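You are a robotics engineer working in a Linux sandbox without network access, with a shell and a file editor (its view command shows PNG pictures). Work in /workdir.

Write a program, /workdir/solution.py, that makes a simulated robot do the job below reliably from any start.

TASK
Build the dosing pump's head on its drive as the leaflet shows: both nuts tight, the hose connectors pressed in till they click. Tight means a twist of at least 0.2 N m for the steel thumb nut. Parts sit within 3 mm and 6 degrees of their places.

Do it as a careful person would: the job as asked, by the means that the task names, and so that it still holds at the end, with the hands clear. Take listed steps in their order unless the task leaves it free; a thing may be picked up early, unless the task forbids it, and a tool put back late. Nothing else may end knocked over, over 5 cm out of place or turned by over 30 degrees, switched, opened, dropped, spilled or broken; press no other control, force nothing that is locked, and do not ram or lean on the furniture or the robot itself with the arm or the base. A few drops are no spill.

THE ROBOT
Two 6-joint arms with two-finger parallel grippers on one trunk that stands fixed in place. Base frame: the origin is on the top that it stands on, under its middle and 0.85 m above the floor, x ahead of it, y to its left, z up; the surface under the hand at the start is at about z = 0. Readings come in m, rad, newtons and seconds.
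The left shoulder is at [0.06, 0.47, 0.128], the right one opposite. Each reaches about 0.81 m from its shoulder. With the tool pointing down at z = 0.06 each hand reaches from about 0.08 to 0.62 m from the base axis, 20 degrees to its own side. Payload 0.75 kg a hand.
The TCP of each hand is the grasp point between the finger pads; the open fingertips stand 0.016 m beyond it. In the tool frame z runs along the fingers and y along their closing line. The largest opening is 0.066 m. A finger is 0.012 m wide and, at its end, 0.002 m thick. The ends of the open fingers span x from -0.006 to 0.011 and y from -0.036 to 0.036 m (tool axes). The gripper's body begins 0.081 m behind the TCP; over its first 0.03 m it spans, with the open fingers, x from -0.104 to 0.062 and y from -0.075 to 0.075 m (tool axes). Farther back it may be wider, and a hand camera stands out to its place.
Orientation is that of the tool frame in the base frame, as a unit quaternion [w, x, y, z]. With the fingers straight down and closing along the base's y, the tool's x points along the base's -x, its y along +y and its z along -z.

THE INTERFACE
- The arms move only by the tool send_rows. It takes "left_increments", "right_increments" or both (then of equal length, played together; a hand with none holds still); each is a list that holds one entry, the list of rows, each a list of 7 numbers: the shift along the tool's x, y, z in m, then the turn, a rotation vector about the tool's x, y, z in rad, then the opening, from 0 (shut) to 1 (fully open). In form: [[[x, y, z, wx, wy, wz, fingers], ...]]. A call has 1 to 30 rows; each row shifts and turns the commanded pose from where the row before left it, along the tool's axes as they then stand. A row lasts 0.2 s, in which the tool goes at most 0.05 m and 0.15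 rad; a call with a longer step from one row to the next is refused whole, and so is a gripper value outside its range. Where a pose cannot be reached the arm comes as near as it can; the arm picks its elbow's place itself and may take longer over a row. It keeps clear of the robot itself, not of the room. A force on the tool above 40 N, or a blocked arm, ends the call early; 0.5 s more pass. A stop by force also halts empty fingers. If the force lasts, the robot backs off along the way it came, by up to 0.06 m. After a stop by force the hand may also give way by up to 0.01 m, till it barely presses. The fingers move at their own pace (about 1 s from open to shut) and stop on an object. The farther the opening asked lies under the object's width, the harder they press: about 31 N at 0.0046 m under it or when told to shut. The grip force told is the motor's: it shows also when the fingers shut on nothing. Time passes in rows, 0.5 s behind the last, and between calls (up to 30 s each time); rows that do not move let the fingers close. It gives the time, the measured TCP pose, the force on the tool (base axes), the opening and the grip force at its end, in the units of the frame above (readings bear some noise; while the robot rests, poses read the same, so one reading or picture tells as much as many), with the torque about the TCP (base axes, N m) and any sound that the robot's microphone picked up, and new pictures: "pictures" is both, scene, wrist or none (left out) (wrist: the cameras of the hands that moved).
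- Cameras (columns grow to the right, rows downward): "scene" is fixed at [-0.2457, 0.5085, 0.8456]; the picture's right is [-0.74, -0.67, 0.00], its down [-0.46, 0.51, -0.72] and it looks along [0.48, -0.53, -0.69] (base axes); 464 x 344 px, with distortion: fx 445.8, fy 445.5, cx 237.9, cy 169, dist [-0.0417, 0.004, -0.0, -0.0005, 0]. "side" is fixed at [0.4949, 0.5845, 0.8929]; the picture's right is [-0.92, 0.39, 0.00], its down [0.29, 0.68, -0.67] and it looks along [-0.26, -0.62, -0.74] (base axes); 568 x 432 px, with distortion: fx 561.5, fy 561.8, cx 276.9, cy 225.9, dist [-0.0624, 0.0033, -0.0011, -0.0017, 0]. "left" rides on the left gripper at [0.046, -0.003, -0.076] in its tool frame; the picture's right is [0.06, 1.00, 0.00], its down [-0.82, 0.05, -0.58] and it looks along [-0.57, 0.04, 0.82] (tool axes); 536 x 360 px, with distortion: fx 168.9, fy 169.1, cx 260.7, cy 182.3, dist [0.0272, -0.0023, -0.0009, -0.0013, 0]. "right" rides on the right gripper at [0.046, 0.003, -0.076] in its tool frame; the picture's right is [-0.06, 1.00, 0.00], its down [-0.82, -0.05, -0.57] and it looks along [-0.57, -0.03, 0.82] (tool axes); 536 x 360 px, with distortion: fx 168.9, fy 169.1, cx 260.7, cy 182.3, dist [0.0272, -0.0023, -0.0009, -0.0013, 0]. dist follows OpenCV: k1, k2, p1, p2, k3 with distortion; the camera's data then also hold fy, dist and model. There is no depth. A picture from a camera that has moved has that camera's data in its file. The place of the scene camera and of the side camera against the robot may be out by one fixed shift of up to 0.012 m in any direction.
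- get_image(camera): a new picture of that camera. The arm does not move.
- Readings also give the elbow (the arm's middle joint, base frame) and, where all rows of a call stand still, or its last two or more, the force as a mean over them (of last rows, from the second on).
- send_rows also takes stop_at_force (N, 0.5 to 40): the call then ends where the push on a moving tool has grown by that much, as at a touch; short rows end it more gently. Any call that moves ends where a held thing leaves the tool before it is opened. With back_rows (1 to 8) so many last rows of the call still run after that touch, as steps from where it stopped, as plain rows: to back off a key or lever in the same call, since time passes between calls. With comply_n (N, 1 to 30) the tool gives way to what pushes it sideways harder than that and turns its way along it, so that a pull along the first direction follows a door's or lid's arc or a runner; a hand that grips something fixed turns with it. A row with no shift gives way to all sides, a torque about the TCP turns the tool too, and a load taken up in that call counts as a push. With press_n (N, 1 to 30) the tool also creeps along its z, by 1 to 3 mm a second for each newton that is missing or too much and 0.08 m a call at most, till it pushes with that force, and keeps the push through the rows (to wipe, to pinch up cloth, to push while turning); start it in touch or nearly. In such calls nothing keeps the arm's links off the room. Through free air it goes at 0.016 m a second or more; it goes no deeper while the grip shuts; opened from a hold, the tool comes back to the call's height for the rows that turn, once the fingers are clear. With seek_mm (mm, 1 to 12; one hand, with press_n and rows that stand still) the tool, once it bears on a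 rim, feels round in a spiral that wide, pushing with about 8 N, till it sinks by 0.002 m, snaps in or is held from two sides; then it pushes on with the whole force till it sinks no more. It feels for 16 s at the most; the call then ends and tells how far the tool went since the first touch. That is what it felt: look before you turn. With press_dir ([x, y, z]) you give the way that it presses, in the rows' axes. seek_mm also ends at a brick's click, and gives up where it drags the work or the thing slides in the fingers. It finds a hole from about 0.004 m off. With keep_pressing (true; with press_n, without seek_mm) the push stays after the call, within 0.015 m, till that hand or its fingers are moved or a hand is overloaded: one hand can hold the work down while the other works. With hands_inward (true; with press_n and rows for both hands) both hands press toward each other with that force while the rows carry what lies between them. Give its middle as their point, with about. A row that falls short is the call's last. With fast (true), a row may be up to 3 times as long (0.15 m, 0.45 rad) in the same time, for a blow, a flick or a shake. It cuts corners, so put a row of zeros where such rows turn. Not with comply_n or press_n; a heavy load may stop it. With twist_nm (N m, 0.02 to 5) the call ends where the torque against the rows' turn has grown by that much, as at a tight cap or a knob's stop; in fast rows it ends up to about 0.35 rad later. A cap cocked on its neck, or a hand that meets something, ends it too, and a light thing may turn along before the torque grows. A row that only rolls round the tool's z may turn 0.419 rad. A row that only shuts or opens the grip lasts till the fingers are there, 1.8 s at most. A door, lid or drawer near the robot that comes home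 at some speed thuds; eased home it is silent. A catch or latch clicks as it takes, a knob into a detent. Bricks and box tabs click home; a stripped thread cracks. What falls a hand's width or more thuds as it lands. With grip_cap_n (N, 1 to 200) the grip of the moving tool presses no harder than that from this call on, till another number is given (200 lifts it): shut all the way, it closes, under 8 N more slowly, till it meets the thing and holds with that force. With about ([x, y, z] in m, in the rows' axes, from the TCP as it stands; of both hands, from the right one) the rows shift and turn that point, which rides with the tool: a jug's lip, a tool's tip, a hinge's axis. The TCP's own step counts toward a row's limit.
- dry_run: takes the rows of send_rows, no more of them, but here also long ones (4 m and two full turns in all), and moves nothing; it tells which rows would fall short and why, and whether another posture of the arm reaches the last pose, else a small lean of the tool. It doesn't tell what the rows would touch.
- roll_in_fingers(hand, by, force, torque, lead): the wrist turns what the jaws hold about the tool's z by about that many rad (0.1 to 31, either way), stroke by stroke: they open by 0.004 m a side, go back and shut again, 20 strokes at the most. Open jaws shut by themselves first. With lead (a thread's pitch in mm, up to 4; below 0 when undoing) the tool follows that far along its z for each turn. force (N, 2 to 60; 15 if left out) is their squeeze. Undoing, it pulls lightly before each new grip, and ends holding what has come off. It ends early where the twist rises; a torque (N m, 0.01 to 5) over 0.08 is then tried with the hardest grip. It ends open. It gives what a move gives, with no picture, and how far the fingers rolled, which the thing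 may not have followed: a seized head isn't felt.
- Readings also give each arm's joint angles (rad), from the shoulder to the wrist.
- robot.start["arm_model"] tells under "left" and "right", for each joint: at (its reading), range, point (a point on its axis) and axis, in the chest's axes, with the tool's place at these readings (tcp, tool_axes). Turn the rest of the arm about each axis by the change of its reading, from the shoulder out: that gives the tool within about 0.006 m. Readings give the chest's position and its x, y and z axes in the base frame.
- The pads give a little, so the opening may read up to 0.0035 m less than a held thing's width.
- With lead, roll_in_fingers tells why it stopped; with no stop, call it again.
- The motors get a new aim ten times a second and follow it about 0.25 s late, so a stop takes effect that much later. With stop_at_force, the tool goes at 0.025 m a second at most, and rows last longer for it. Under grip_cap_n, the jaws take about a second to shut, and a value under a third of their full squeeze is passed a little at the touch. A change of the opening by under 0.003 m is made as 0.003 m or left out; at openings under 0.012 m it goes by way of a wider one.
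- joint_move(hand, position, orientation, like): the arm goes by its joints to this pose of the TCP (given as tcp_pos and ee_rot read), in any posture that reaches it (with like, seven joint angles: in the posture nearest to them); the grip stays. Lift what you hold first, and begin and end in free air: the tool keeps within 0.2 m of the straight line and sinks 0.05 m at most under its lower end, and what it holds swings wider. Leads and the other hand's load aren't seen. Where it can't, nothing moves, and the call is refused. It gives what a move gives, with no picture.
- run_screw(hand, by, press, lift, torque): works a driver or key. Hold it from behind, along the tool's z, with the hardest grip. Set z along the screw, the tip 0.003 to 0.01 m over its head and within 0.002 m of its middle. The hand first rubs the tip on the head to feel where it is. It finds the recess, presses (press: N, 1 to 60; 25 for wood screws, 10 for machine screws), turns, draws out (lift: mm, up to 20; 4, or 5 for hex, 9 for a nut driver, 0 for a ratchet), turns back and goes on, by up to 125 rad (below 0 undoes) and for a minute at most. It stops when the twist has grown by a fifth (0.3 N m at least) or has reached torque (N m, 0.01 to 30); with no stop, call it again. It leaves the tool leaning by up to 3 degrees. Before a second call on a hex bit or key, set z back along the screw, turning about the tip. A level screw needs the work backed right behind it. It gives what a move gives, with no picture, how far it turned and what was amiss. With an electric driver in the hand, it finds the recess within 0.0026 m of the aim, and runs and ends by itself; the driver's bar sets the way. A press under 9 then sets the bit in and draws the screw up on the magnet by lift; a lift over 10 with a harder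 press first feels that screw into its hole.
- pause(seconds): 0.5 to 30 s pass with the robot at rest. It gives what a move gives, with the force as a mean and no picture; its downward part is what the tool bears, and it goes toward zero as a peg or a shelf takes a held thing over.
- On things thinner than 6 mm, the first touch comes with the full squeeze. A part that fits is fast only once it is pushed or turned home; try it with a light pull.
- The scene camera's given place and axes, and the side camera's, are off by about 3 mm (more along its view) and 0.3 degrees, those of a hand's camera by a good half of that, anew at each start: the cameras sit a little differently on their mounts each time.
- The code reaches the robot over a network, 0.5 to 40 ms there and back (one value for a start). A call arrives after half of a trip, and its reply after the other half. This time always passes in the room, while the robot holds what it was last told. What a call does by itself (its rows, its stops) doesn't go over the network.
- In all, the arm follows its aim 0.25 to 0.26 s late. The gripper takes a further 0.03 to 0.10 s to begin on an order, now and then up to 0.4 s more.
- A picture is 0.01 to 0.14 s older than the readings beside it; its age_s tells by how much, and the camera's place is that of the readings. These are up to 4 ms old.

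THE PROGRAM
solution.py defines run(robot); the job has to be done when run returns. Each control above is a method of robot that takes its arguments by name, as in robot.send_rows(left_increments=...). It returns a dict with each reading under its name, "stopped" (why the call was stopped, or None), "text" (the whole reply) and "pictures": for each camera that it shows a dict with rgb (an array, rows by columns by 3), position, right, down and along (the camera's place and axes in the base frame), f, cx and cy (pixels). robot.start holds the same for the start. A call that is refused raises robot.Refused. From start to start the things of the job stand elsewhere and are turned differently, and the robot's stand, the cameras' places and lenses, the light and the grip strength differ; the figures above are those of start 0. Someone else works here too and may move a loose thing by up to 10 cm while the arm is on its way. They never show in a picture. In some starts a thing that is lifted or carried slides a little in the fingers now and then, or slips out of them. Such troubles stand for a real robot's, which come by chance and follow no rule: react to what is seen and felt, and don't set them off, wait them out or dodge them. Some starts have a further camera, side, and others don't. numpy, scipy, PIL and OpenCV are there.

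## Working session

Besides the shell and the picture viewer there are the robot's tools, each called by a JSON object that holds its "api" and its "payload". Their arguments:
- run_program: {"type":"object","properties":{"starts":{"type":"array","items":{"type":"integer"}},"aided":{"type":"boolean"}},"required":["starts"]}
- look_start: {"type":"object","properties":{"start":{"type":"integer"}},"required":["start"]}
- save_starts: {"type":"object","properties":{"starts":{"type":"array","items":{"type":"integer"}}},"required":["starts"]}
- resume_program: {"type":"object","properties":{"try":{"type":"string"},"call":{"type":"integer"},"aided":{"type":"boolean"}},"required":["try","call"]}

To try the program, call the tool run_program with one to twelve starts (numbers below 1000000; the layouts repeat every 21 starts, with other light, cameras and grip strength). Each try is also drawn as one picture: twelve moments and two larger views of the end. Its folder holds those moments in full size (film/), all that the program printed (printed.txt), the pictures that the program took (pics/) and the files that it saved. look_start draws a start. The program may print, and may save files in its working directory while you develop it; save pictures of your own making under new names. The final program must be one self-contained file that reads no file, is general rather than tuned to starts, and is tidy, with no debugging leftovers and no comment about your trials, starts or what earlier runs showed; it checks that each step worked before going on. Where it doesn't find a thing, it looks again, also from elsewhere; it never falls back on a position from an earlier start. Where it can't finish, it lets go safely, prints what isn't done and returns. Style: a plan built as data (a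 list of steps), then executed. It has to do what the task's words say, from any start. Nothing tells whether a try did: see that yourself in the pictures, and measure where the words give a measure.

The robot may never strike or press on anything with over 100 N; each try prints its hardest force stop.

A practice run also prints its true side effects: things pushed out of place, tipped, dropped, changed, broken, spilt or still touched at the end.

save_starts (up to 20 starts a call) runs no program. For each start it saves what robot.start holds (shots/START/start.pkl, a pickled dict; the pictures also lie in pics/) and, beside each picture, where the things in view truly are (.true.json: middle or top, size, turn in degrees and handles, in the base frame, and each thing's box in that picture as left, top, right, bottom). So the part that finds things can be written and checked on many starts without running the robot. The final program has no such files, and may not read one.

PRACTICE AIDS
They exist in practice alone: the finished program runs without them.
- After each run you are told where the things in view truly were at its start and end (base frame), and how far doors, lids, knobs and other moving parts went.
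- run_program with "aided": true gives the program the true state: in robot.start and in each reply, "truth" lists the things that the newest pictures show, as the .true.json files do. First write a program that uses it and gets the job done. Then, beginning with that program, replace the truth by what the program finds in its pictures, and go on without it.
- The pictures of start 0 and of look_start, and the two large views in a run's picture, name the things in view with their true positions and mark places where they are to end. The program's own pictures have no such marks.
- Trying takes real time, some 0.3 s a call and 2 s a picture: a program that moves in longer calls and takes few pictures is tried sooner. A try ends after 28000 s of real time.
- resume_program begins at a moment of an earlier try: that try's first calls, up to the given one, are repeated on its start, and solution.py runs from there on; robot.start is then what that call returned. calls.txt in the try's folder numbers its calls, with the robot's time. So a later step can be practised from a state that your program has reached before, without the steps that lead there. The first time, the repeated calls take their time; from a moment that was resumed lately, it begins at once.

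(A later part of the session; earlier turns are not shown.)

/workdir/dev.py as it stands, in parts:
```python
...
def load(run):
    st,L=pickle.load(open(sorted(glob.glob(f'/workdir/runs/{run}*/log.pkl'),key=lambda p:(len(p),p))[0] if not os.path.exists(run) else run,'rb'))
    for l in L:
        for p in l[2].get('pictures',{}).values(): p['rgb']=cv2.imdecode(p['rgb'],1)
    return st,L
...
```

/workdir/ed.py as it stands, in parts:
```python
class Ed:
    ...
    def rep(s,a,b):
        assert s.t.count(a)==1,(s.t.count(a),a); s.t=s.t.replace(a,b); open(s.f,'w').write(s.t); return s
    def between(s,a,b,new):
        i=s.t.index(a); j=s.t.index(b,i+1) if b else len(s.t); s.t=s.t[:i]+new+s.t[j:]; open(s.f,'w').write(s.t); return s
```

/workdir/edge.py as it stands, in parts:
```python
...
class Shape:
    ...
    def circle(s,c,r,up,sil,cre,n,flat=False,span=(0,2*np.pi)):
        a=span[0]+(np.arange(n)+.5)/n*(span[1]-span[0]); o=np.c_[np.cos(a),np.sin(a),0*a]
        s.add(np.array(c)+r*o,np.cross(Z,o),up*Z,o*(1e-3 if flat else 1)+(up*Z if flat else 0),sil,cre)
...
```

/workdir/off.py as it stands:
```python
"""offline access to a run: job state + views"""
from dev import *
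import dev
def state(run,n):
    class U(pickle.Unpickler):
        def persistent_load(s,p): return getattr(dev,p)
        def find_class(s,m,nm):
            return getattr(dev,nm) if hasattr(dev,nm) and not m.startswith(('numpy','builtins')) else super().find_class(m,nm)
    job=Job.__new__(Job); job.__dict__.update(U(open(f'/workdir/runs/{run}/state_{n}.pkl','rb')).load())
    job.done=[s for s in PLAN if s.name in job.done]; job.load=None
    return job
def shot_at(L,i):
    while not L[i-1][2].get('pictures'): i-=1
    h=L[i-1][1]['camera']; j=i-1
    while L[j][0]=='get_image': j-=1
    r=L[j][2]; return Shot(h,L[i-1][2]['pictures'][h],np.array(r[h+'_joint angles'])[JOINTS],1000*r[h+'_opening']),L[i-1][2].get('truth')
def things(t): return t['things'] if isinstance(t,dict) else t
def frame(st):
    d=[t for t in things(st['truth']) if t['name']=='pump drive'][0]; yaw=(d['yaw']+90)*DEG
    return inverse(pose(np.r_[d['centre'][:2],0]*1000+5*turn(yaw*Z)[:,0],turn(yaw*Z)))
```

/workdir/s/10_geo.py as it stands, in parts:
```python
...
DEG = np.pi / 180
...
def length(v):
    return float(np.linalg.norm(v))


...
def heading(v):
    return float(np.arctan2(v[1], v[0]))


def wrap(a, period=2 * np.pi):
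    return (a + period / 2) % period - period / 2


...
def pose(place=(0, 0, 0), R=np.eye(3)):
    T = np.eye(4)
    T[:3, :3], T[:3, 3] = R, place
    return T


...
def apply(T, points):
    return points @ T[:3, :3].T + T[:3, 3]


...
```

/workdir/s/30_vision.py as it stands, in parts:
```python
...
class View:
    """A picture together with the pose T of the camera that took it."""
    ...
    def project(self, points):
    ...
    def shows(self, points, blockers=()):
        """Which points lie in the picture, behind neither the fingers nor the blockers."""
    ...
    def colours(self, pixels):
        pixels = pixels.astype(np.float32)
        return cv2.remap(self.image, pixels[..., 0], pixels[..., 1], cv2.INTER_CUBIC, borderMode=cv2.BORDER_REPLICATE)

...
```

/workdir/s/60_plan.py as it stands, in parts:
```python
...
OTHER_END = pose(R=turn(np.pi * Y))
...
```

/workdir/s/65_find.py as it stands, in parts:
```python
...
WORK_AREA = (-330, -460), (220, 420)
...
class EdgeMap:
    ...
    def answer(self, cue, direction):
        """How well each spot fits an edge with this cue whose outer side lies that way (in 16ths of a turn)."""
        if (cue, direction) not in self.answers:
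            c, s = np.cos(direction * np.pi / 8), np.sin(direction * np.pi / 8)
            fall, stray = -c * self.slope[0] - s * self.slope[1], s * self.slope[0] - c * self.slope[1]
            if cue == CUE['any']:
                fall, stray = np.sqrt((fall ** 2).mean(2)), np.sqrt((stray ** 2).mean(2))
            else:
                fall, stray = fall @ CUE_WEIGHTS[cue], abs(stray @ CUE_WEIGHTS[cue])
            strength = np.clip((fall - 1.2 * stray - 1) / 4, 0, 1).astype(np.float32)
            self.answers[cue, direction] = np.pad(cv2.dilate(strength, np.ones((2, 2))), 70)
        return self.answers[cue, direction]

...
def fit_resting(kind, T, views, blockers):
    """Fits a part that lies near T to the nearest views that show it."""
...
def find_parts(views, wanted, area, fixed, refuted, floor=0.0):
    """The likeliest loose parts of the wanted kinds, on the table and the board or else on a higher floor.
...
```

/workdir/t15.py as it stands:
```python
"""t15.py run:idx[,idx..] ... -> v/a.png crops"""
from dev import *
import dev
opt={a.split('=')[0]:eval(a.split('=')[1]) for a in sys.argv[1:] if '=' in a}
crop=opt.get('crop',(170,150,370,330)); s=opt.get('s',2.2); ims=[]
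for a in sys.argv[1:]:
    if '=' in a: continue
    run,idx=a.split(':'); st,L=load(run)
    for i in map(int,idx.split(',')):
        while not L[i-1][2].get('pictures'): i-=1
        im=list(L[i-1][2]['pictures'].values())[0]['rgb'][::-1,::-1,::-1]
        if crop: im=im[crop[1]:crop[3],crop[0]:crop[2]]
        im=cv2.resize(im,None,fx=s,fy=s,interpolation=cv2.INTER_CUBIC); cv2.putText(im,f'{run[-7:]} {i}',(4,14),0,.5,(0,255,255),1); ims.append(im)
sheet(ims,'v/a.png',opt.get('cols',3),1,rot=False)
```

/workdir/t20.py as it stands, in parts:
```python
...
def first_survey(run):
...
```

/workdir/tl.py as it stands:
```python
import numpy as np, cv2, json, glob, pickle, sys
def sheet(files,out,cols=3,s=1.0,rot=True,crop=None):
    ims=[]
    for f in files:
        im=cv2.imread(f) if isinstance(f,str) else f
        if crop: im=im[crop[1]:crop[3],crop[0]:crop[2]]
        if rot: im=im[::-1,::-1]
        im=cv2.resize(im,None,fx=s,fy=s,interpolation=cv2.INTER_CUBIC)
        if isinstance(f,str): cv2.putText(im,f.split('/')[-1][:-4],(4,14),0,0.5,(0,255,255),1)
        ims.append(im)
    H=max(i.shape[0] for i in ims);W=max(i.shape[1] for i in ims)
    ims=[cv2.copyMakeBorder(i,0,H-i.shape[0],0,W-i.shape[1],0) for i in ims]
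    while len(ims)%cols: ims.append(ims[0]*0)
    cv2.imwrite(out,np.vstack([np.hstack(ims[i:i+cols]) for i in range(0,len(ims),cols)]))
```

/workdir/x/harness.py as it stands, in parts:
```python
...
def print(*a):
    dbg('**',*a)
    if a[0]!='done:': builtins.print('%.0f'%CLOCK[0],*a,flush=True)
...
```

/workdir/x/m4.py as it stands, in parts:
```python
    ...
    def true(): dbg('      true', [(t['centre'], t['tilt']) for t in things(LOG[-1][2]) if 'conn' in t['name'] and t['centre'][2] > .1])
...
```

```bash
cd /workdir && grep -h "MISSED\|TILT" runs/026_*/dbg.txt | awk '$1<"[40"' | head -0; for d in runs/026_*; do echo -n "${d: -7}: "; grep "MISSED\|TILT" $d/dbg.txt | grep "^\[3[0-9] \|^\[2[0-9] " | cut -c8-70 | tr '\n' ';'; echo; done; grep "^\[3[0-9] " runs/026_start58/dbg.txt | grep "found\|survey" | cut -c1-160; cat t20.py t21.py; python3 t15.py 026_start58:27,29,31,712,714,716 "crop=None" s=0.85
```

```text
start42: 
start44: 
start45: 
start46: 
start47: 
start48: 
start49: 
start51: 
start53: 
start56: 
start58:  MISSED hose connector [-170.6 -140.9    7. ] 91;
start60: 
[31 31] survey 0.75 0.77 0.65 0.83 0.71 0.86 0.91 0.89 0.81 0.84 0.74 0.87 0.81 0.88 []
[31 31] found 0.0 cassette 0.92@[48, 282, 8]/0
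[31 31] found 0.0 cover 0.94@[-50, 129, 8]/0
[31 31] found 0.0 rotor 0.87@[84, -150, 13]/0
[31 31] found 0.0 disc 1.00@[93, -266, 12]/0
[31 31] found 0.0 connector 0.88@[-139, -38, 15]/90
[31 31] found 0.0 roller 0.99@[-6, -274, 16]/0 0.98@[6, -235, 16]/0 0.96@[-25, -104, 17]/0 0.93@[100, 14, 17]/0
[31 31] found 0.0 nut 0.93@[-169, -92, 8]/0 0.88@[-137, -275, 16]/0
[31 31] found 70.0 connector
from off import *
import dev
dev.dbg=lambda *a:None
def first_survey(run):
    f=f'v/sv_{run}.pkl'
    if not os.path.exists(f):
        from t13 import replay
        st,L=load(run); n=next((i for i in range(2,len(L)) if sum(l[0]=='get_image' and l[1]['camera'] in HANDS for l in L[:i])>=13),len(L))
        cal,shots,st,L=replay(run,n)
        for h in HANDS: cal.settle([s for s in shots if s.hand==h],STATION)
        views=[v for v in (cal.locate(s,STATION,learn=False) for s in shots) if v.located]; F=frame(st)
        tr={(t['name'],tuple(t['centre'])):dict(t,p=apply(F,np.array(t['centre'])*1000),dyaw=heading(F[:3,0])) for l in L[:n] for t in things(l[2].get('truth',[]))}
        pickle.dump(([dict(v.__dict__,image=v.image.astype(np.uint8)) for v in views],list(tr.values()),find_leaflet(views[::2]).T),open(f,'wb'))
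    vs,tr,leaf=pickle.load(open(f,'rb')); views=[]
    for d in vs:
        v=View.__new__(View); v.__dict__.update(d); v.image=v.image.astype(np.float32); views.append(v)
    return views,tr,STATION.bodies+[(LEAFLET,leaf)]
if __name__=='__main__':
  for run in sys.argv[1:]:
    views,tr,fixed=first_survey(run); tr=[t for t in tr if t['name']=='hose connector']
    parts=find_parts(views,['connector']*3,WORK_AREA,fixed,[],least=.3); out=[]
    for p in parts:
        f=fit_resting('connector',p.T,views,fixed); g=fit_resting('connector',p.T@pose((0,0,-3.9))@OTHER_END,views,fixed)
        t=min(tr,key=lambda t:length(t['p']-p.place)); e=t['p']-p.place
        out.append('%.2f/%d flip %.2f e%s dyaw %.0f t%d'%(f.score,f.count,g.score,e.round().astype(int) if length(e)<15 else 'PHANTOM',wrap(heading(p.T[:3,2])-t['yaw']*DEG-t['dyaw'])/DEG,t['tilt']))
    print(run[-2:],' | '.join(out))
"""offline: find_loose on cached first surveys"""
from t20 import *
KIND={'pump rotor': 'rotor', 'rotor disc': 'disc', 'pump roller': 'roller', 'steel thumb nut': 'nut', 'tube cassette': 'cassette', 'pump cover': 'cover', 'hose connector': 'connector'}
for run in sys.argv[1:]:
    views,tr,fixed=first_survey(run); job=Job.__new__(Job); job.__dict__.update(loose=[],refuted=[],done=[],drive=np.eye(4),rotor_yaw=0.,load=None,leaflet=fixed[-1][1])
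    t0=time.process_time(); job.review(PLAN[0],views); job.find_loose(views); out=[]
    for t in tr:
        if t['name'] not in KIND: continue
        m=[q for q in job.loose if q.kind==KIND[t['name']] and length((q.place-t['p'])[:2])<16]
        if not m: out.append('MISSED %s %s'%(t['name'],t['p'].round()))
        elif abs(m[0].tilt/DEG-t['tilt'])>8 and t['name']!='pump roller' or m[0].merit<.72: out.append('%s %.2f tilt %d/%d'%(m[0].kind,m[0].merit,t['tilt'],m[0].tilt/DEG))
    print(run[-2:],'%.0fs'%(time.process_time()-t0),len(job.loose),out,flush=True)
```

View /workdir/v/a.png

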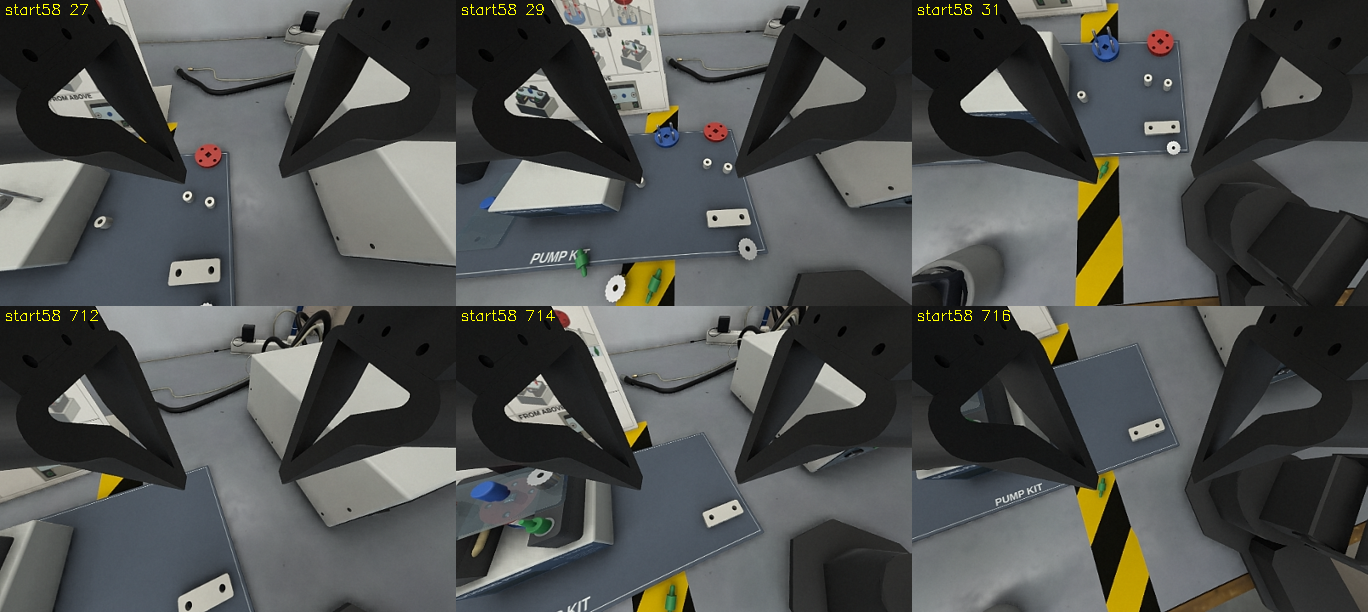

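```bash
cd /workdir && cat s/30_vision.py; grep -n "CUE" s/*.py | cut -c1-170; grep -n "def connector_shape" -A16 s/20_shape.py
```

```text
# ------------------------------------------------------------------------------------ vision

# Two convex pieces that enclose one open finger, in the tool frame.
FINGER_HULLS = [np.array(hull, float) for hull in (
    [(-4, 33.6, 18), (6, 33.6, 19), (-4, 37, 18), (8, 37, 18), (13, 48.5, -8), (9, 40, -41), (12, 60, -35),
     (-21, 42, -55), (-21, 64, -50), (-8, 45, -5)],
    [(9, 40, -38), (12, 62, -35), (22, 42, -50), (22, 66, -50), (19, 41, -42), (19, 66, -42), (22, 42, -58),
     (22, 66, -58), (-22, 42, -58), (-22, 42, -52), (-18, 42, -72), (16, 42, -72), (16, 66, -72)])]
FULL_OPENING = 66.0


class View:
    """A picture together with the pose T of the camera that took it."""

    def __init__(self, picture, T):
        self.image = np.asarray(picture['rgb']).astype(np.float32)
        self.focal = np.array([picture['f'], picture.get('fy', picture['f'])], float)
        self.centre = np.array([picture['cx'], picture['cy']], float)
        self.lens = np.array(picture.get('dist', np.zeros(5)), float)
        self.covered = np.zeros(self.image.shape[:2], np.uint8)
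        self.T, self.tool, self.located, self.agreement = T, None, False, 0.0

    @property
    def eye(self):
        return self.T[:3, 3]

    def anchor(self, T):
        """Corrects the poses of camera and tool so that what seemed to have the pose T lies at the origin."""
        self.T, self.tool, self.located = inverse(T) @ self.T, inverse(T) @ self.tool, True

    def cover_fingers(self, tool, opening):
        for hull, side in product(FINGER_HULLS, (1, -1)):
            corners = self.project(apply(tool, (hull - (FULL_OPENING - opening) / 2 * Y) * [1, side, 1]))
            cv2.fillConvexPoly(self.covered, cv2.convexHull(np.round(corners).astype(np.int32)), 1)
        self.covered = cv2.dilate(self.covered, np.ones((7, 7), np.uint8))

    def project(self, points):
        local = (points - self.eye) @ self.T[:3, :3]
        depth = np.maximum(local[..., 2], 1)
        x, y = local[..., 0] / depth, local[..., 1] / depth
        square = np.minimum(x * x + y * y, 6)
        k1, k2, p1, p2 = self.lens[:4]
        radial = 1 + k1 * square + k2 * square ** 2
        return np.stack([x * radial + 2 * p1 * x * y + p2 * (square + 2 * x * x),
                         y * radial + 2 * p2 * x * y + p1 * (square + 2 * y * y)], -1) * self.focal + self.centre

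    def rays(self, pixels):
        matrix = np.array([[self.focal[0], 0, self.centre[0]], [0, self.focal[1], self.centre[1]], [0, 0, 1]])
        flat = cv2.undistortPoints(np.array(pixels, float).reshape(-1, 1, 2), matrix, self.lens).reshape(-1, 2)
        return unit(np.c_[flat, np.ones(len(flat))] @ self.T[:3, :3].T)

    def on_level(self, pixels, z):
        rays = self.rays(pixels)
        return self.eye + rays * ((z - self.eye[2]) / np.minimum(rays[:, 2], -1e-3))[:, None]

    def shows(self, points, blockers=()):
        """Which points lie in the picture, behind neither the fingers nor the blockers."""
        pixels = self.project(points)
        seen = ((points - self.eye) @ self.T[:3, 2] > 20) & (pixels > 3).all(-1)
        seen &= (pixels < np.array(self.covered.shape[::-1]) - 4).all(-1)
        seen[seen] = self.covered[pixels[seen][:, 1].astype(int), pixels[seen][:, 0].astype(int)] == 0
        for shape, T in blockers:
            back = inverse(T)
            seen[seen] = ~shape.hides(apply(back, points[seen]), apply(back, self.eye), 0.7)
        return seen

    def colours(self, pixels):
        pixels = pixels.astype(np.float32)
        return cv2.remap(self.image, pixels[..., 0], pixels[..., 1], cv2.INTER_CUBIC, borderMode=cv2.BORDER_REPLICATE)

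    def tints(self, points, cue):
        """How strongly the picture has the cue's colour at each point, for its brightness there."""
        colours = self.colours(self.project(points)[None])[0]
        return colours @ CUE_WEIGHTS[CUE[cue]] / (colours.mean(1) + 1)

    def nearest_edges(self, pixels, normals, cues, reach):
        """Looks along each normal for an edge of the right kind: how far off it is, and how strong."""
        steps = np.arange(-reach - 2, reach + 2.01, .5)
        across = pixels[:, None] + steps[None, :, None] * normals[:, None]
        along = (normals[:, ::-1] * [1, -1])[:, None]
        profile = (self.colours(across - along) + self.colours(across) + self.colours(across + along)) / 3
        fall = -2 * gaussian_filter1d(profile, 1.2, axis=1, order=1, mode='nearest')
        answer = (fall * CUE_WEIGHTS[cues][:, None]).sum(2)
        plain, stripe = cues == CUE['any'], cues == CUE['stripe']
        answer[plain] = np.sqrt((fall[plain] ** 2).mean(2))
        answer[stripe] = -8 * gaussian_filter1d(profile[stripe].mean(2), 2, axis=1, order=2, mode='nearest')
        before, here, after, steps = answer[:, 3:-5], answer[:, 4:-4], answer[:, 5:-3], steps[4:-4]
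        merit = np.where((here > before) & (here >= after), np.sqrt(np.maximum(here, 0)), 0)
        best = (merit * np.exp(-(steps / reach) ** 2)).argmax(1)
        before, here, after, merit = (a[np.arange(len(best)), best] for a in (before, here, after, merit))
        fine = .25 * np.clip((after - before) / np.maximum(2 * here - before - after, 1e-6), -1, 1)
        return steps[best] + fine, np.where(merit > 0, here, 0)

    def match(self, shape, T, blockers, reach):
        """Pairs the shape's visible edge points with edges in the picture."""
        eye = apply(inverse(T), self.eye)
        points, along, out, cues = shape.contour(eye)
        seen = self.shows(apply(T, points), blockers) & ~shape.hides(points, eye, -0.6)
        if seen.sum() < 4:
            return None
        points = points[seen]
        pixels = self.project(apply(T, points))
        normals = unit((self.project(apply(T, points + .1 * along[seen])) - pixels)[:, ::-1] * [1, -1])
        normals *= np.sign(((self.project(apply(T, points + .1 * out[seen])) - pixels) * normals).sum(1))[:, None]
        offsets, strength = self.nearest_edges(pixels, normals, cues[seen], reach)
        return points, pixels + offsets[:, None] * normals, normals, np.clip((strength - 1.5) / 5, 0, 1)


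@dataclass
class Fit:
    T: np.ndarray
    score: float          # share of the visible edge points that met an edge in the picture
    count: int            # number of visible edge points
    weight: np.ndarray    # what the edges alone tell about the twist: inverse covariance
    pull: np.ndarray      # ... and the weight times the twist that they still ask for


def fit_shape(shape, start, views, prior, reaches, blockers=(), pivot=(0, 0, 0), guess=None):
    """Moves the shape from its start until its edges lie on those in the pictures.

    prior is the covariance of the twist about pivot, a point in the shape's frame. The search
    begins at guess, if there is one.
    """
    anchor, back = start @ pose(pivot), pose(-np.array(pivot, float))
    stiffness, here = np.linalg.inv(prior), anchor if guess is None else guess @ pose(pivot)
    weight, pull, hits = np.zeros((6, 6)), np.zeros(6), np.zeros(0)
    for reach in reaches:
        matches = [(view, view.match(shape, here @ back, blockers, reach)) for view in views]
        matches = [(view, found) for view, found in matches if found]
        if not matches:
            return Fit(start, 0.0, 0, np.zeros((6, 6)), np.zeros(6))
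        for tolerance in np.maximum(reach * np.array([.5, .35, .25]), .45):
            rows, misses, trust = [], [], []
            for view, (points, pixels, normals, strength) in matches:
                points = apply(here @ back, points)
                seen = view.project(points)
                slope = ((view.project(points + .01 * np.eye(3)[:, None]) - seen) * normals).sum(2).T / .01
                rows.append(np.c_[slope, np.cross(points - here[:3, 3], slope)])
                misses.append(((pixels - seen) * normals).sum(1))
                trust.append(strength)
            rows, misses, trust = np.vstack(rows), np.concatenate(misses), np.concatenate(trust)
            hits = trust / (1 + (misses / .9) ** 4)
            trust = trust / (1 + (misses / tolerance) ** 2) ** 2 / (2 * tolerance) ** 2
            weight, pull = rows.T @ (trust[:, None] * rows), rows.T @ (trust * misses)
            step = np.linalg.solve(weight + stiffness, pull + stiffness @ twist_to(here, anchor))
            here, pull = nudged(here, step), pull - weight @ step
    return Fit(here @ back, float(hits.mean()), len(hits), weight, pull)
s/20_shape.py:6:CUES = {'bright': (1 / 3, 1 / 3, 1 / 3), 'dark': (-1 / 3, -1 / 3, -1 / 3), 'red': (1, -.5, -.5),
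s/20_shape.py:9:CUE = {name: i for i, name in enumerate(CUES)} | {None: -1}
s/20_shape.py:10:CUE_WEIGHTS = np.array(list(CUES.values()), np.float32)
s/20_shape.py:25:        cues = np.broadcast_to([CUE[outline], CUE[crease]], (len(points), 2))
s/20_shape.py:52:        self.barrels.append((np.array(centre, float), z, radius, (high[1] - low[1]) / (high[0] - low[0]), CUE[cue]))
s/20_shape.py:81:        if (plain := rows[:, 9] == CUE['green']).any():     # all of one colour: only its outline shows
s/30_vision.py:76:        return colours @ CUE_WEIGHTS[CUE[cue]] / (colours.mean(1) + 1)
s/30_vision.py:85:        answer = (fall * CUE_WEIGHTS[cues][:, None]).sum(2)
s/30_vision.py:86:        plain, stripe = cues == CUE['any'], cues == CUE['stripe']
s/65_find.py:93:            if cue == CUE['any']:
s/65_find.py:96:                fall, stray = fall @ CUE_WEIGHTS[cue], abs(stray @ CUE_WEIGHTS[cue])
260:def connector_shape():
261-    """The origin is its middle; the plug points down and the barb up, and the collar lies between them."""
262-    s = Shape()
263-    s.rim((0, 0, -18.15), 2.45, -Z, 'green', None, 8)
264-    s.barrel((0, 0), (-16, 3.45), (-9.5, 3.45), 'green', 4)
265-    s.rim((0, 0, -8.3), 6.8, -Z, 'green', None, 20)
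266-    s.barrel((0, 0), (-7, 6.8), (3, 6.8), 'green', 7)
267-    s.rim((0, 0, 4.4), 6.8, Z, 'green', None, 20)
268-    s.barrel((0, 0), (5, 2.25), (8, 2.25), 'green', 2)
269-    s.barrel((0, 0), (10, 3.5), (17, 2), 'green', 5)
270-    s.rim((0, 0, 18.15), 1.4, Z, 'green', None, 6)
271-    for radius, low, high in ((3.45, -17.5, -8), (6.8, -8.3, 4.4), (2.1, 4, 17.5), (2.7, 9.5, 12.5)):
272-        s.post((0, 0), radius, low, high)
273-    return s
274-
275-
276-def finger_shape():
```

```bash
cd /workdir && cp -r s x/s_before_ctx9 && sed -n 1,12p s/20_shape.py; grep -n "colours(\|\.image\|self.slope" s/*.py | cut -c1-150; ls v/sv_* | tr '\n' ' '; nproc; cat dev.py | head -20
```

```text
# ------------------------------------------------------------------------------------ shapes

# How the inner side of an edge differs from its outer side, as weights on red, green and blue.
CUES = {'bright': (1 / 3, 1 / 3, 1 / 3), 'dark': (-1 / 3, -1 / 3, -1 / 3), 'red': (1, -.5, -.5),
        'green': (-.6, 1.2, -.6), 'blue': (-.5, -.5, 1), 'not red': (-.8, 0, 0),
        'not blue': (0, 0, -.8), 'cream': (.6, .4, -.3), 'any': (0, 0, 0), 'stripe': (0, 0, 0)}
CUE = {name: i for i, name in enumerate(CUES)} | {None: -1}
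CUE_WEIGHTS = np.array(list(CUES.values()), np.float32)


s/30_vision.py:18:        self.image = np.asarray(picture['rgb']).astype(np.float32)
s/30_vision.py:22:        self.covered = np.zeros(self.image.shape[:2], np.uint8)
s/30_vision.py:69:    def colours(self, pixels):
s/30_vision.py:71:        return cv2.remap(self.image, pixels[..., 0], pixels[..., 1], cv2.INTER_CUBIC, borderMode=cv2.BORDER_REPLICATE)
s/30_vision.py:75:        colours = self.colours(self.project(points)[None])[0]
s/30_vision.py:83:        profile = (self.colours(across - along) + self.colours(across) + self.colours(across + along)) / 3
s/65_find.py:16:    light = view.colours(view.project(grid)).mean(2)
s/65_find.py:77:        self.slope, self.answers = np.zeros((2, len(ys), len(xs), 3), np.float32), {}
s/65_find.py:84:            image = cv2.GaussianBlur(view.colours(view.project(self.grid)), (0, 0), .6)
s/65_find.py:85:            self.slope[:, better] = np.array(np.gradient(image, axis=(1, 0)))[:, better]
s/65_find.py:92:            fall, stray = -c * self.slope[0] - s * self.slope[1], s * self.slope[0] - c * self.slope[1]
s/65_find.py:121:        busy = cv2.GaussianBlur(np.clip(np.sqrt((self.slope ** 2).mean((0, 3))) - 1, 0, 3), (0, 0), 6)
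v/sv_023_start13.pkl v/sv_023_start8.pkl v/sv_024_start22.pkl v/sv_024_start23.pkl v/sv_024_start24.pkl v/sv_024_start26.pkl v/sv_024_start27.pkl v/sv_024_start31.pkl v/sv_024_start32.pkl v/sv_024_start35.pkl v/sv_024_start36.pkl v/sv_024_start38.pkl v/sv_024_start39.pkl v/sv_024_start41.pkl 2
"""dev helpers: loads the solution's modules as one namespace"""
import glob,pickle,json,sys,time,os
import numpy as np, cv2
from tl import sheet
np.set_printoptions(precision=2,suppress=True,linewidth=200)
for _f in sorted(glob.glob('/workdir/s/[0-9]*.py')): exec(compile(open(_f).read(),_f,'exec'))
def dbg(*a): print(*[round(x,2) if isinstance(x,float) else x for x in a])
def overlay(view,items,s=2,crop=None,label=''):
    im=cv2.resize(view.image[:,:,::-1].clip(0,255).astype(np.uint8),None,fx=s,fy=s,interpolation=cv2.INTER_CUBIC)
    for i,(shape,T) in enumerate(items):
        m=view.match(shape,T,[b for j,b in enumerate(items) if j!=i],2)
        if not m: continue
        P,px,n,w=m; uv=view.project(apply(T,P)); r=((px-uv)*n).sum(1)
        for u,ok in zip((uv+.5)*s-.5,(abs(r)<.8)&(w>.3)): cv2.circle(im,(int(round(u[0])),int(round(u[1]))),int(s>=3),(0,255,0) if ok else (0,0,255),-1)
    if crop is not None:
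        u=view.project(np.array(crop[0],float))*s; im=cv2.getRectSubPix(im,(crop[1],crop[2]),(float(u[0]),float(u[1])))
    im=im[::-1,::-1].copy(); cv2.putText(im,label,(4,14),0,.5,(0,255,255),1); return im
def load(run):
    st,L=pickle.load(open(sorted(glob.glob(f'/workdir/runs/{run}*/log.pkl'),key=lambda p:(len(p),p))[0] if not os.path.exists(run) else run,'rb'))
    for l in L:
```

```bash
cd /workdir && python3 - <<'E'
s=open('t20.py').read()
s=s.replace("v.image=v.image.astype(np.float32); views","v.image=View({'rgb':v.image[...,:3],'f':1,'cx':0,'cy':0},None).image; views")
s=s.replace("image=v.image.astype(np.uint8)","image=v.image[...,:3].astype(np.uint8)")
s=s[:s.index("if __name__")]+'''if __name__=='__main__':
  for run in sys.argv[1:]:
    views,tr,fixed=first_survey(run); tr=[t for t in tr if t['name']=='hose connector']
    parts=find_parts(views,['connector']*3,WORK_AREA,fixed,[]); out=[]
    for p in parts:
        f=fit_resting('connector',p.T,views,fixed); g=fit_resting('connector',p.T@pose((0,0,-3.9))@OTHER_END,views,fixed)
        t=min(tr,key=lambda t:length(t['p']-p.place)); e=t['p']-p.place
        out.append('%.2f/%d flip %.2f %s'%(p.merit,f.count,g.score,'z%.1f dyaw %.0f'%(e[2],wrap(heading(p.T[:3,2])-t['yaw']*DEG-t['dyaw'])/DEG) if length(e)<15 else 'PHANTOM'))
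    print(run[-2:],' | '.join(out),flush=True)
'''
open('t20.py','w').write(s)
s=open('dev.py').read().replace("view.image[:,:,::-1]","view.image[:,:,2::-1]"); open('dev.py','w').write(s)
E
A=$(ls v/sv_* | sed 's/v.sv_//; s/.pkl//' | tr '\n' ' '); B=$(ls runs | grep ^026 | tr '\n' ' '); echo "$A" > /tmp/A; echo "$B" > /tmp/B
(OMP_NUM_THREADS=1 python3 t20.py $A > /tmp/oa 2>&1 &  OMP_NUM_THREADS=1 python3 t20.py $B > /tmp/ob 2>&1; wait); cat /tmp/oa /tmp/ob
```

```text
13 0.94/140 flip 0.82 z0.1 dyaw -84 | 0.69/159 flip 0.65 z0.1 dyaw 1 | 0.54/147 flip 0.50 PHANTOM
t8 0.91/146 flip 0.75 z-0.6 dyaw 85 | 0.77/161 flip 0.65 z-0.2 dyaw 84
22 0.94/150 flip 0.83 z0.1 dyaw 0 | 0.90/156 flip 0.78 z-0.0 dyaw -85 | 0.49/82 flip 0.56 PHANTOM
23 0.94/134 flip 0.76 z-0.0 dyaw 84 | 0.91/158 flip 0.79 z-0.4 dyaw -84
24 0.88/167 flip 0.77 z0.1 dyaw -84 | 0.83/152 flip 0.77 z-0.4 dyaw -83 | 0.55/147 flip 0.47 PHANTOM
26 0.89/86 flip 0.76 z0.1 dyaw -89 | 0.76/40 flip 0.79 z0.2 dyaw 90 | 0.48/142 flip 0.33 PHANTOM
27 0.91/136 flip 0.81 z0.1 dyaw 4 | 0.91/150 flip 0.73 z-0.6 dyaw -84 | 0.50/158 flip 0.46 PHANTOM
31 0.94/143 flip 0.83 z0.1 dyaw -0 | 0.90/163 flip 0.76 z0.0 dyaw 0 | 0.45/150 flip 0.38 PHANTOM
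32 0.95/150 flip 0.81 z-0.2 dyaw -84 | 0.92/155 flip 0.82 z0.0 dyaw -0 | 0.46/147 flip 0.42 PHANTOM
35 0.93/134 flip 0.77 z-0.2 dyaw 84 | 0.88/136 flip 0.77 z0.2 dyaw -1 | 0.43/147 flip 0.38 PHANTOM
36 0.94/150 flip 0.82 z-0.2 dyaw 84 | 0.91/152 flip 0.80 z0.0 dyaw -1 | 0.52/132 flip 0.50 PHANTOM
38 0.95/161 flip 0.85 z-0.1 dyaw 85 | 0.90/158 flip 0.74 z-0.0 dyaw -84 | 0.46/148 flip 0.41 PHANTOM
39 0.94/141 flip 0.79 z0.1 dyaw 3 | 0.93/163 flip 0.79 z-0.2 dyaw 3 | 0.56/119 flip 0.53 PHANTOM
41 0.95/148 flip 0.82 z-0.5 dyaw 84 | 0.89/153 flip 0.74 z0.0 dyaw 85 | 0.43/144 flip 0.37 PHANTOM
42 0.89/153 flip 0.77 z-0.2 dyaw -86 | 0.87/151 flip 0.75 z-0.3 dyaw 0 | 0.44/147 flip 0.37 PHANTOM
44 0.93/158 flip 0.78 z-0.3 dyaw -84 | 0.92/124 flip 0.79 z-0.3 dyaw 84
45 0.91/147 flip 0.81 z0.0 dyaw -84 | 0.89/160 flip 0.74 z0.4 dyaw -84 | 0.54/147 flip 0.48 PHANTOM
46 0.92/168 flip 0.76 z0.1 dyaw -84 | 0.92/155 flip 0.79 z0.1 dyaw 84 | 0.48/156 flip 0.48 PHANTOM
47 0.76/50 flip 0.71 z0.2 dyaw -88 | 0.52/144 flip 0.47 PHANTOM
48 0.92/141 flip 0.75 z-0.3 dyaw -84 | 0.84/136 flip 0.71 z0.2 dyaw 5 | 0.45/150 flip 0.45 PHANTOM
49 0.95/134 flip 0.85 z0.2 dyaw 85 | 0.93/136 flip 0.73 z-0.2 dyaw -85 | 0.48/145 flip 0.42 PHANTOM
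51 0.78/158 flip 0.71 z0.0 dyaw 84 | 0.74/153 flip 0.65 z0.3 dyaw -84 | 0.51/147 flip 0.44 PHANTOM
53 0.89/141 flip 0.75 z0.0 dyaw -84 | 0.89/148 flip 0.81 z-0.1 dyaw -0 | 0.55/144 flip 0.52 PHANTOM
56 0.98/94 flip 0.79 z-0.0 dyaw 84 | 0.93/143 flip 0.78 z-0.3 dyaw -1 | 0.41/146 flip 0.35 PHANTOM
58 0.88/148 flip 0.70 z-0.2 dyaw 84
60 0.91/153 flip 0.75 z-0.3 dyaw 3 | 0.86/160 flip 0.76 z0.1 dyaw 3 | 0.52/117 flip 0.51 PHANTOM
```

```bash
cd /workdir && python3 - <<'E'
from ed import Ed
Ed('20_shape.py').between("# How the inner side of an edge differs","CUE = {name","""# How the inner side of an edge differs from its outer side, as weights on red, green, blue and pure green.
CUES = {'bright': (1 / 3, 1 / 3, 1 / 3, 0), 'dark': (-1 / 3, -1 / 3, -1 / 3, 0), 'red': (1, -.5, -.5, 0),
        'green': (0, 0, 0, 1.3), 'blue': (-.5, -.5, 1, 0), 'not red': (-.8, 0, 0, 0),
        'not blue': (0, 0, -.8, 0), 'cream': (.6, .4, -.3, 0), 'any': (0, 0, 0, 0), 'stripe': (0, 0, 0, 0)}
""")
e=Ed('30_vision.py')
e.rep("        self.image = np.asarray(picture['rgb']).astype(np.float32)\n","        red, green, blue = cv2.split(np.asarray(picture['rgb']).astype(np.float32))\n        self.image = cv2.merge([red, green, blue, np.maximum(green - np.maximum(red, blue), GFLOOR)])\n")
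e.rep("(colours.mean(1) + 1)","(colours[:, :3].mean(1) + 1)")
e.rep("np.sqrt((fall[plain] ** 2).mean(2))","np.sqrt((fall[plain, :, :3] ** 2).mean(2))")
e.rep("profile[stripe].mean(2)","profile[stripe, :, :3].mean(2)")
e.rep("FULL_OPENING = 66.0\n","FULL_OPENING = 66.0\nimport os; GFLOOR=float(os.environ.get('GF',0))  #D\n")
e=Ed('65_find.py')
e.rep("view.colours(view.project(grid)).mean(2)","view.colours(view.project(grid))[..., :3].mean(2)")
e.rep("len(ys), len(xs), 3), np.float32)","len(ys), len(xs), 4), np.float32)")
e.rep("fall, stray = np.sqrt((fall ** 2).mean(2)), np.sqrt((stray ** 2).mean(2))","fall, stray = (np.sqrt((slope[..., :3] ** 2).mean(2)) for slope in (fall, stray))")
e.rep("np.sqrt((self.slope ** 2).mean((0, 3)))","np.sqrt((self.slope[..., :3] ** 2).mean((0, 3)))")
E
cat ed.py; sed -n 5,12p s/20_shape.py
(OMP_NUM_THREADS=1 GF=0 python3 t20.py $(cat /tmp/A /tmp/B) > /tmp/oa 2>&1 &  OMP_NUM_THREADS=1 GF=-12 python3 t20.py $(cat /tmp/A /tmp/B) > /tmp/ob 2>&1; wait); paste -d'#' <(sed 's/ dyaw [-0-9]*//g; s/flip //g' /tmp/oa) <(sed 's/ dyaw [-0-9]*//g; s/flip //g' /tmp/ob)
```

```text
class Ed:
    def __init__(s,f): s.f='/workdir/s/'+f if '/' not in f else f; s.t=open(s.f).read()
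    def rep(s,a,b):
        assert s.t.count(a)==1,(s.t.count(a),a); s.t=s.t.replace(a,b); open(s.f,'w').write(s.t); return s
    def between(s,a,b,new):
        i=s.t.index(a); j=s.t.index(b,i+1) if b else len(s.t); s.t=s.t[:i]+new+s.t[j:]; open(s.f,'w').write(s.t); return s
# How the inner side of an edge differs from its outer side, as weights on red, green, blue and pure green.
CUES = {'bright': (1 / 3, 1 / 3, 1 / 3, 0), 'dark': (-1 / 3, -1 / 3, -1 / 3, 0), 'red': (1, -.5, -.5, 0),
        'green': (0, 0, 0, 1.3), 'blue': (-.5, -.5, 1, 0), 'not red': (-.8, 0, 0, 0),
        'not blue': (0, 0, -.8, 0), 'cream': (.6, .4, -.3, 0), 'any': (0, 0, 0, 0), 'stripe': (0, 0, 0, 0)}
CUE = {name: i for i, name in enumerate(CUES)} | {None: -1}
CUE_WEIGHTS = np.array(list(CUES.values()), np.float32)


13 0.94/140 0.81 z0.1 | 0.85/159 0.75 z0.4#13 0.94/140 0.83 z0.1 | 0.88/159 0.78 z0.3
t8 0.90/146 0.75 z-0.5 | 0.83/161 0.75 z-0.3#t8 0.91/146 0.75 z-0.5 | 0.81/159 0.75 z-0.3
22 0.94/150 0.83 z0.1 | 0.91/156 0.79 z0.0#22 0.94/150 0.82 z0.1 | 0.91/156 0.79 z0.0
23 0.94/134 0.79 z0.1 | 0.90/158 0.76 z-0.4#23 0.95/134 0.77 z-0.0 | 0.92/158 0.78 z-0.4
24 0.90/167 0.78 z0.1 | 0.83/151 0.77 z-0.4#24 0.90/167 0.79 z0.1 | 0.84/151 0.78 z-0.4
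26 0.91/86 0.79 z0.1 | 0.74/40 0.79 z0.2#26 0.91/86 0.78 z0.1 | 0.74/40 0.79 z0.2
27 0.91/136 0.81 z0.2 | 0.90/150 0.74 z-0.4#27 0.91/150 0.75 z-0.5 | 0.91/136 0.80 z0.2
31 0.94/143 0.82 z0.1 | 0.90/163 0.76 z0.1#31 0.94/143 0.84 z0.1 | 0.91/163 0.78 z0.1
32 0.94/150 0.79 z-0.2 | 0.92/155 0.81 z0.0#32 0.94/150 0.80 z-0.2 | 0.92/155 0.81 z0.0
35 0.93/135 0.80 z-0.2 | 0.93/139 0.80 z0.1#35 0.94/135 0.79 z-0.2 | 0.94/139 0.81 z0.1
36 0.96/152 0.84 z-0.1 | 0.94/150 0.82 z-0.2#36 0.96/152 0.85 z-0.1 | 0.94/150 0.83 z-0.2
38 0.95/161 0.84 z-0.0 | 0.90/158 0.75 z-0.0#38 0.95/161 0.84 z-0.1 | 0.91/158 0.75 z-0.1
39 0.89/141 0.77 z0.2 | 0.89/163 0.77 z0.0#39 0.95/141 0.81 z0.2 | 0.93/163 0.80 z-0.2
41 0.93/147 0.82 z-0.2 | 0.89/153 0.75 z0.0#41 0.95/148 0.82 z-0.3 | 0.91/153 0.77 z-0.1 | 0.44/67 0.00 PHANTOM
42 0.89/153 0.77 z-0.1 | 0.88/151 0.73 z-0.3#42 0.90/153 0.78 z-0.2 | 0.88/151 0.75 z-0.3
44 0.93/124 0.79 z-0.3 | 0.92/158 0.78 z-0.3#44 0.93/158 0.79 z-0.3 | 0.93/124 0.80 z-0.3
45 0.91/147 0.81 z0.1 | 0.88/160 0.74 z0.4#45 0.91/147 0.82 z0.0 | 0.87/160 0.74 z0.4
46 0.93/167 0.76 z0.1 | 0.91/155 0.79 z0.1#46 0.93/167 0.76 z0.1 | 0.91/155 0.80 z0.1
47 0.76/50 0.71 z0.2#47 0.77/50 0.72 z0.2
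48 0.93/141 0.76 z-0.3 | 0.83/137 0.73 z0.1#48 0.93/141 0.76 z-0.3 | 0.83/138 0.73 z0.1
49 0.95/134 0.85 z0.2 | 0.95/136 0.73 z-0.3#49 0.95/134 0.85 z0.2 | 0.95/136 0.73 z-0.3
51 0.79/157 0.69 z0.2 | 0.78/158 0.70 z-0.1#51 0.81/157 0.69 z0.1 | 0.78/158 0.71 z-0.1
53 0.89/141 0.75 z0.2 | 0.86/148 0.79 z-0.0#53 0.89/142 0.75 z0.1 | 0.87/148 0.80 z-0.0
56 0.97/94 0.79 z0.0 | 0.96/143 0.79 z-0.4#56 0.98/94 0.79 z0.0 | 0.96/143 0.80 z-0.4
58 0.89/148 0.69 z-0.1 | 0.80/93 0.58 z0.2#58 0.89/148 0.70 z-0.2 | 0.89/93 0.66 z-0.1
60 0.92/153 0.74 z-0.3 | 0.86/160 0.75 z0.0#60 0.92/153 0.75 z-0.3 | 0.86/160 0.76 z0.0
```

```bash
cd /workdir && python3 - <<'E'
from ed import Ed
e=Ed('30_vision.py'); e.rep("import os; GFLOOR=float(os.environ.get('GF',0))  #D\n","").rep("GFLOOR","-10")
E
grep "found 0.0 conn\|route conn" runs/026_start47/dbg.txt | sed -E 's/np.float64\(([0-9.]+)\)/\1/g' | cut -c1-170 | head -12; python3 - <<'E'
from t20 import *
views,tr,fixed=first_survey('026_start47')
for t in tr:
    if t['name']=='hose connector': print(t['p'],t['centre'],[int(v.shows(t['p'][None],fixed)[0]) for v in views])
print(len(views))
# coverage map of the survey
im=np.zeros((900//4,600//4),np.uint8)
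g=np.stack(np.meshgrid(np.arange(-340,260,4.),np.arange(-460,440,4.),[12.]),-1).reshape(-1,3)
d=np.array([np.where(v.shows(g,fixed),np.linalg.norm(g-v.eye,axis=1),999) for v in views]); d.sort(0)
ims=[cv2.applyColorMap(cv2.resize(np.clip((d[k]-230)/200*255,0,255).astype(np.uint8).reshape(225,150),None,fx=4,fy=4,interpolation=0),cv2.COLORMAP_JET) for k in (0,1)]
import json
for s in range(21):
    for f in glob.glob(f'shots/{s}/pics/*scene.true.json'):
        T=things(json.load(open(f))); F=frame({'truth':T})
        for t in T:
            if t['name'] in('hose connector','steel thumb nut','pump roller','pump cover'):
                p=apply(F,np.array(t['centre'])*1000)
                for im in ims: cv2.circle(im,(int(p[0]+340),int(p[1]+460)),4,(255,255,255),1)
cv2.imwrite('v/a.png',np.vstack([cv2.rotate(im,cv2.ROTATE_90_COUNTERCLOCKWISE)[:,::-1] for im in ims])[::1])
E
```

```text
[31 30] found 0.0 connector 0.91@[-182, -198, 7]/90 0.77@[-214, -195, 7]/90
[254 287] found 0.0 connector 0.95@[-182, -198, 7]/90 0.78@[-214, -195, 7]/90
[305 368] found 0.0 connector 0.91@[-182, -198, 7]/90 0.90@[-214, -195, 7]/90
[350 446] found 0.0 connector 0.93@[-182, -197, 7]/90 0.80@[-214, -195, 7]/90
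[683 837] == route connector 1 pressed in [-182.3 -197.5    6.9] [('right', 6.3, [-10.0, -135.0, 15.0], 0), ('right', 7.7, [-95.0, -235.0, 28.0], 42), ('right', 4.0, [-52
[712 884] == route connector 1 pressed in [  -9.8 -134.9   14.7] [('right', 7.9, [-95.0, -279.0, 28.0], 45), ('right', 3.9, [-52.0, -46.0, 117.0], 0)]
[735 917] == route connector 1 pressed in [ -95.1 -279.6   28.3] [('right', 3.9, [-52.0, -46.0, 117.0], 0)]
[769 945] == route connector 2 pressed in [-213.9 -194.7    6.8] [('right', 7.0, [-10.0, -190.0, 15.0], 10), ('right', 7.2, [-95.0, -235.0, 28.0], 42), ('right', 4.0, [-5
[791 975] == route connector 2 pressed in [  -8.9 -190.6   14.7] [('right', 7.3, [-95.0, -235.0, 28.0], 45), ('right', 4.0, [-52.0, 46.0, 117.0], 0)]
[814 999] == route connector 2 pressed in [ -94.8 -235.8   28.3] [('right', 4.0, [-52.0, 46.0, 117.0], 0)]
[-212.63 -194.65    7.  ] [0.1, -0.267, 0.007] [0, 0, 0, 0, 0, 0, 0, 0, 0, 0, 0, 0, 0]
[-181.59 -197.11    7.  ] [0.131, -0.27, 0.007] [0, 0, 0, 0, 0, 0, 1, 0, 0, 0, 0, 0, 0]
13
```

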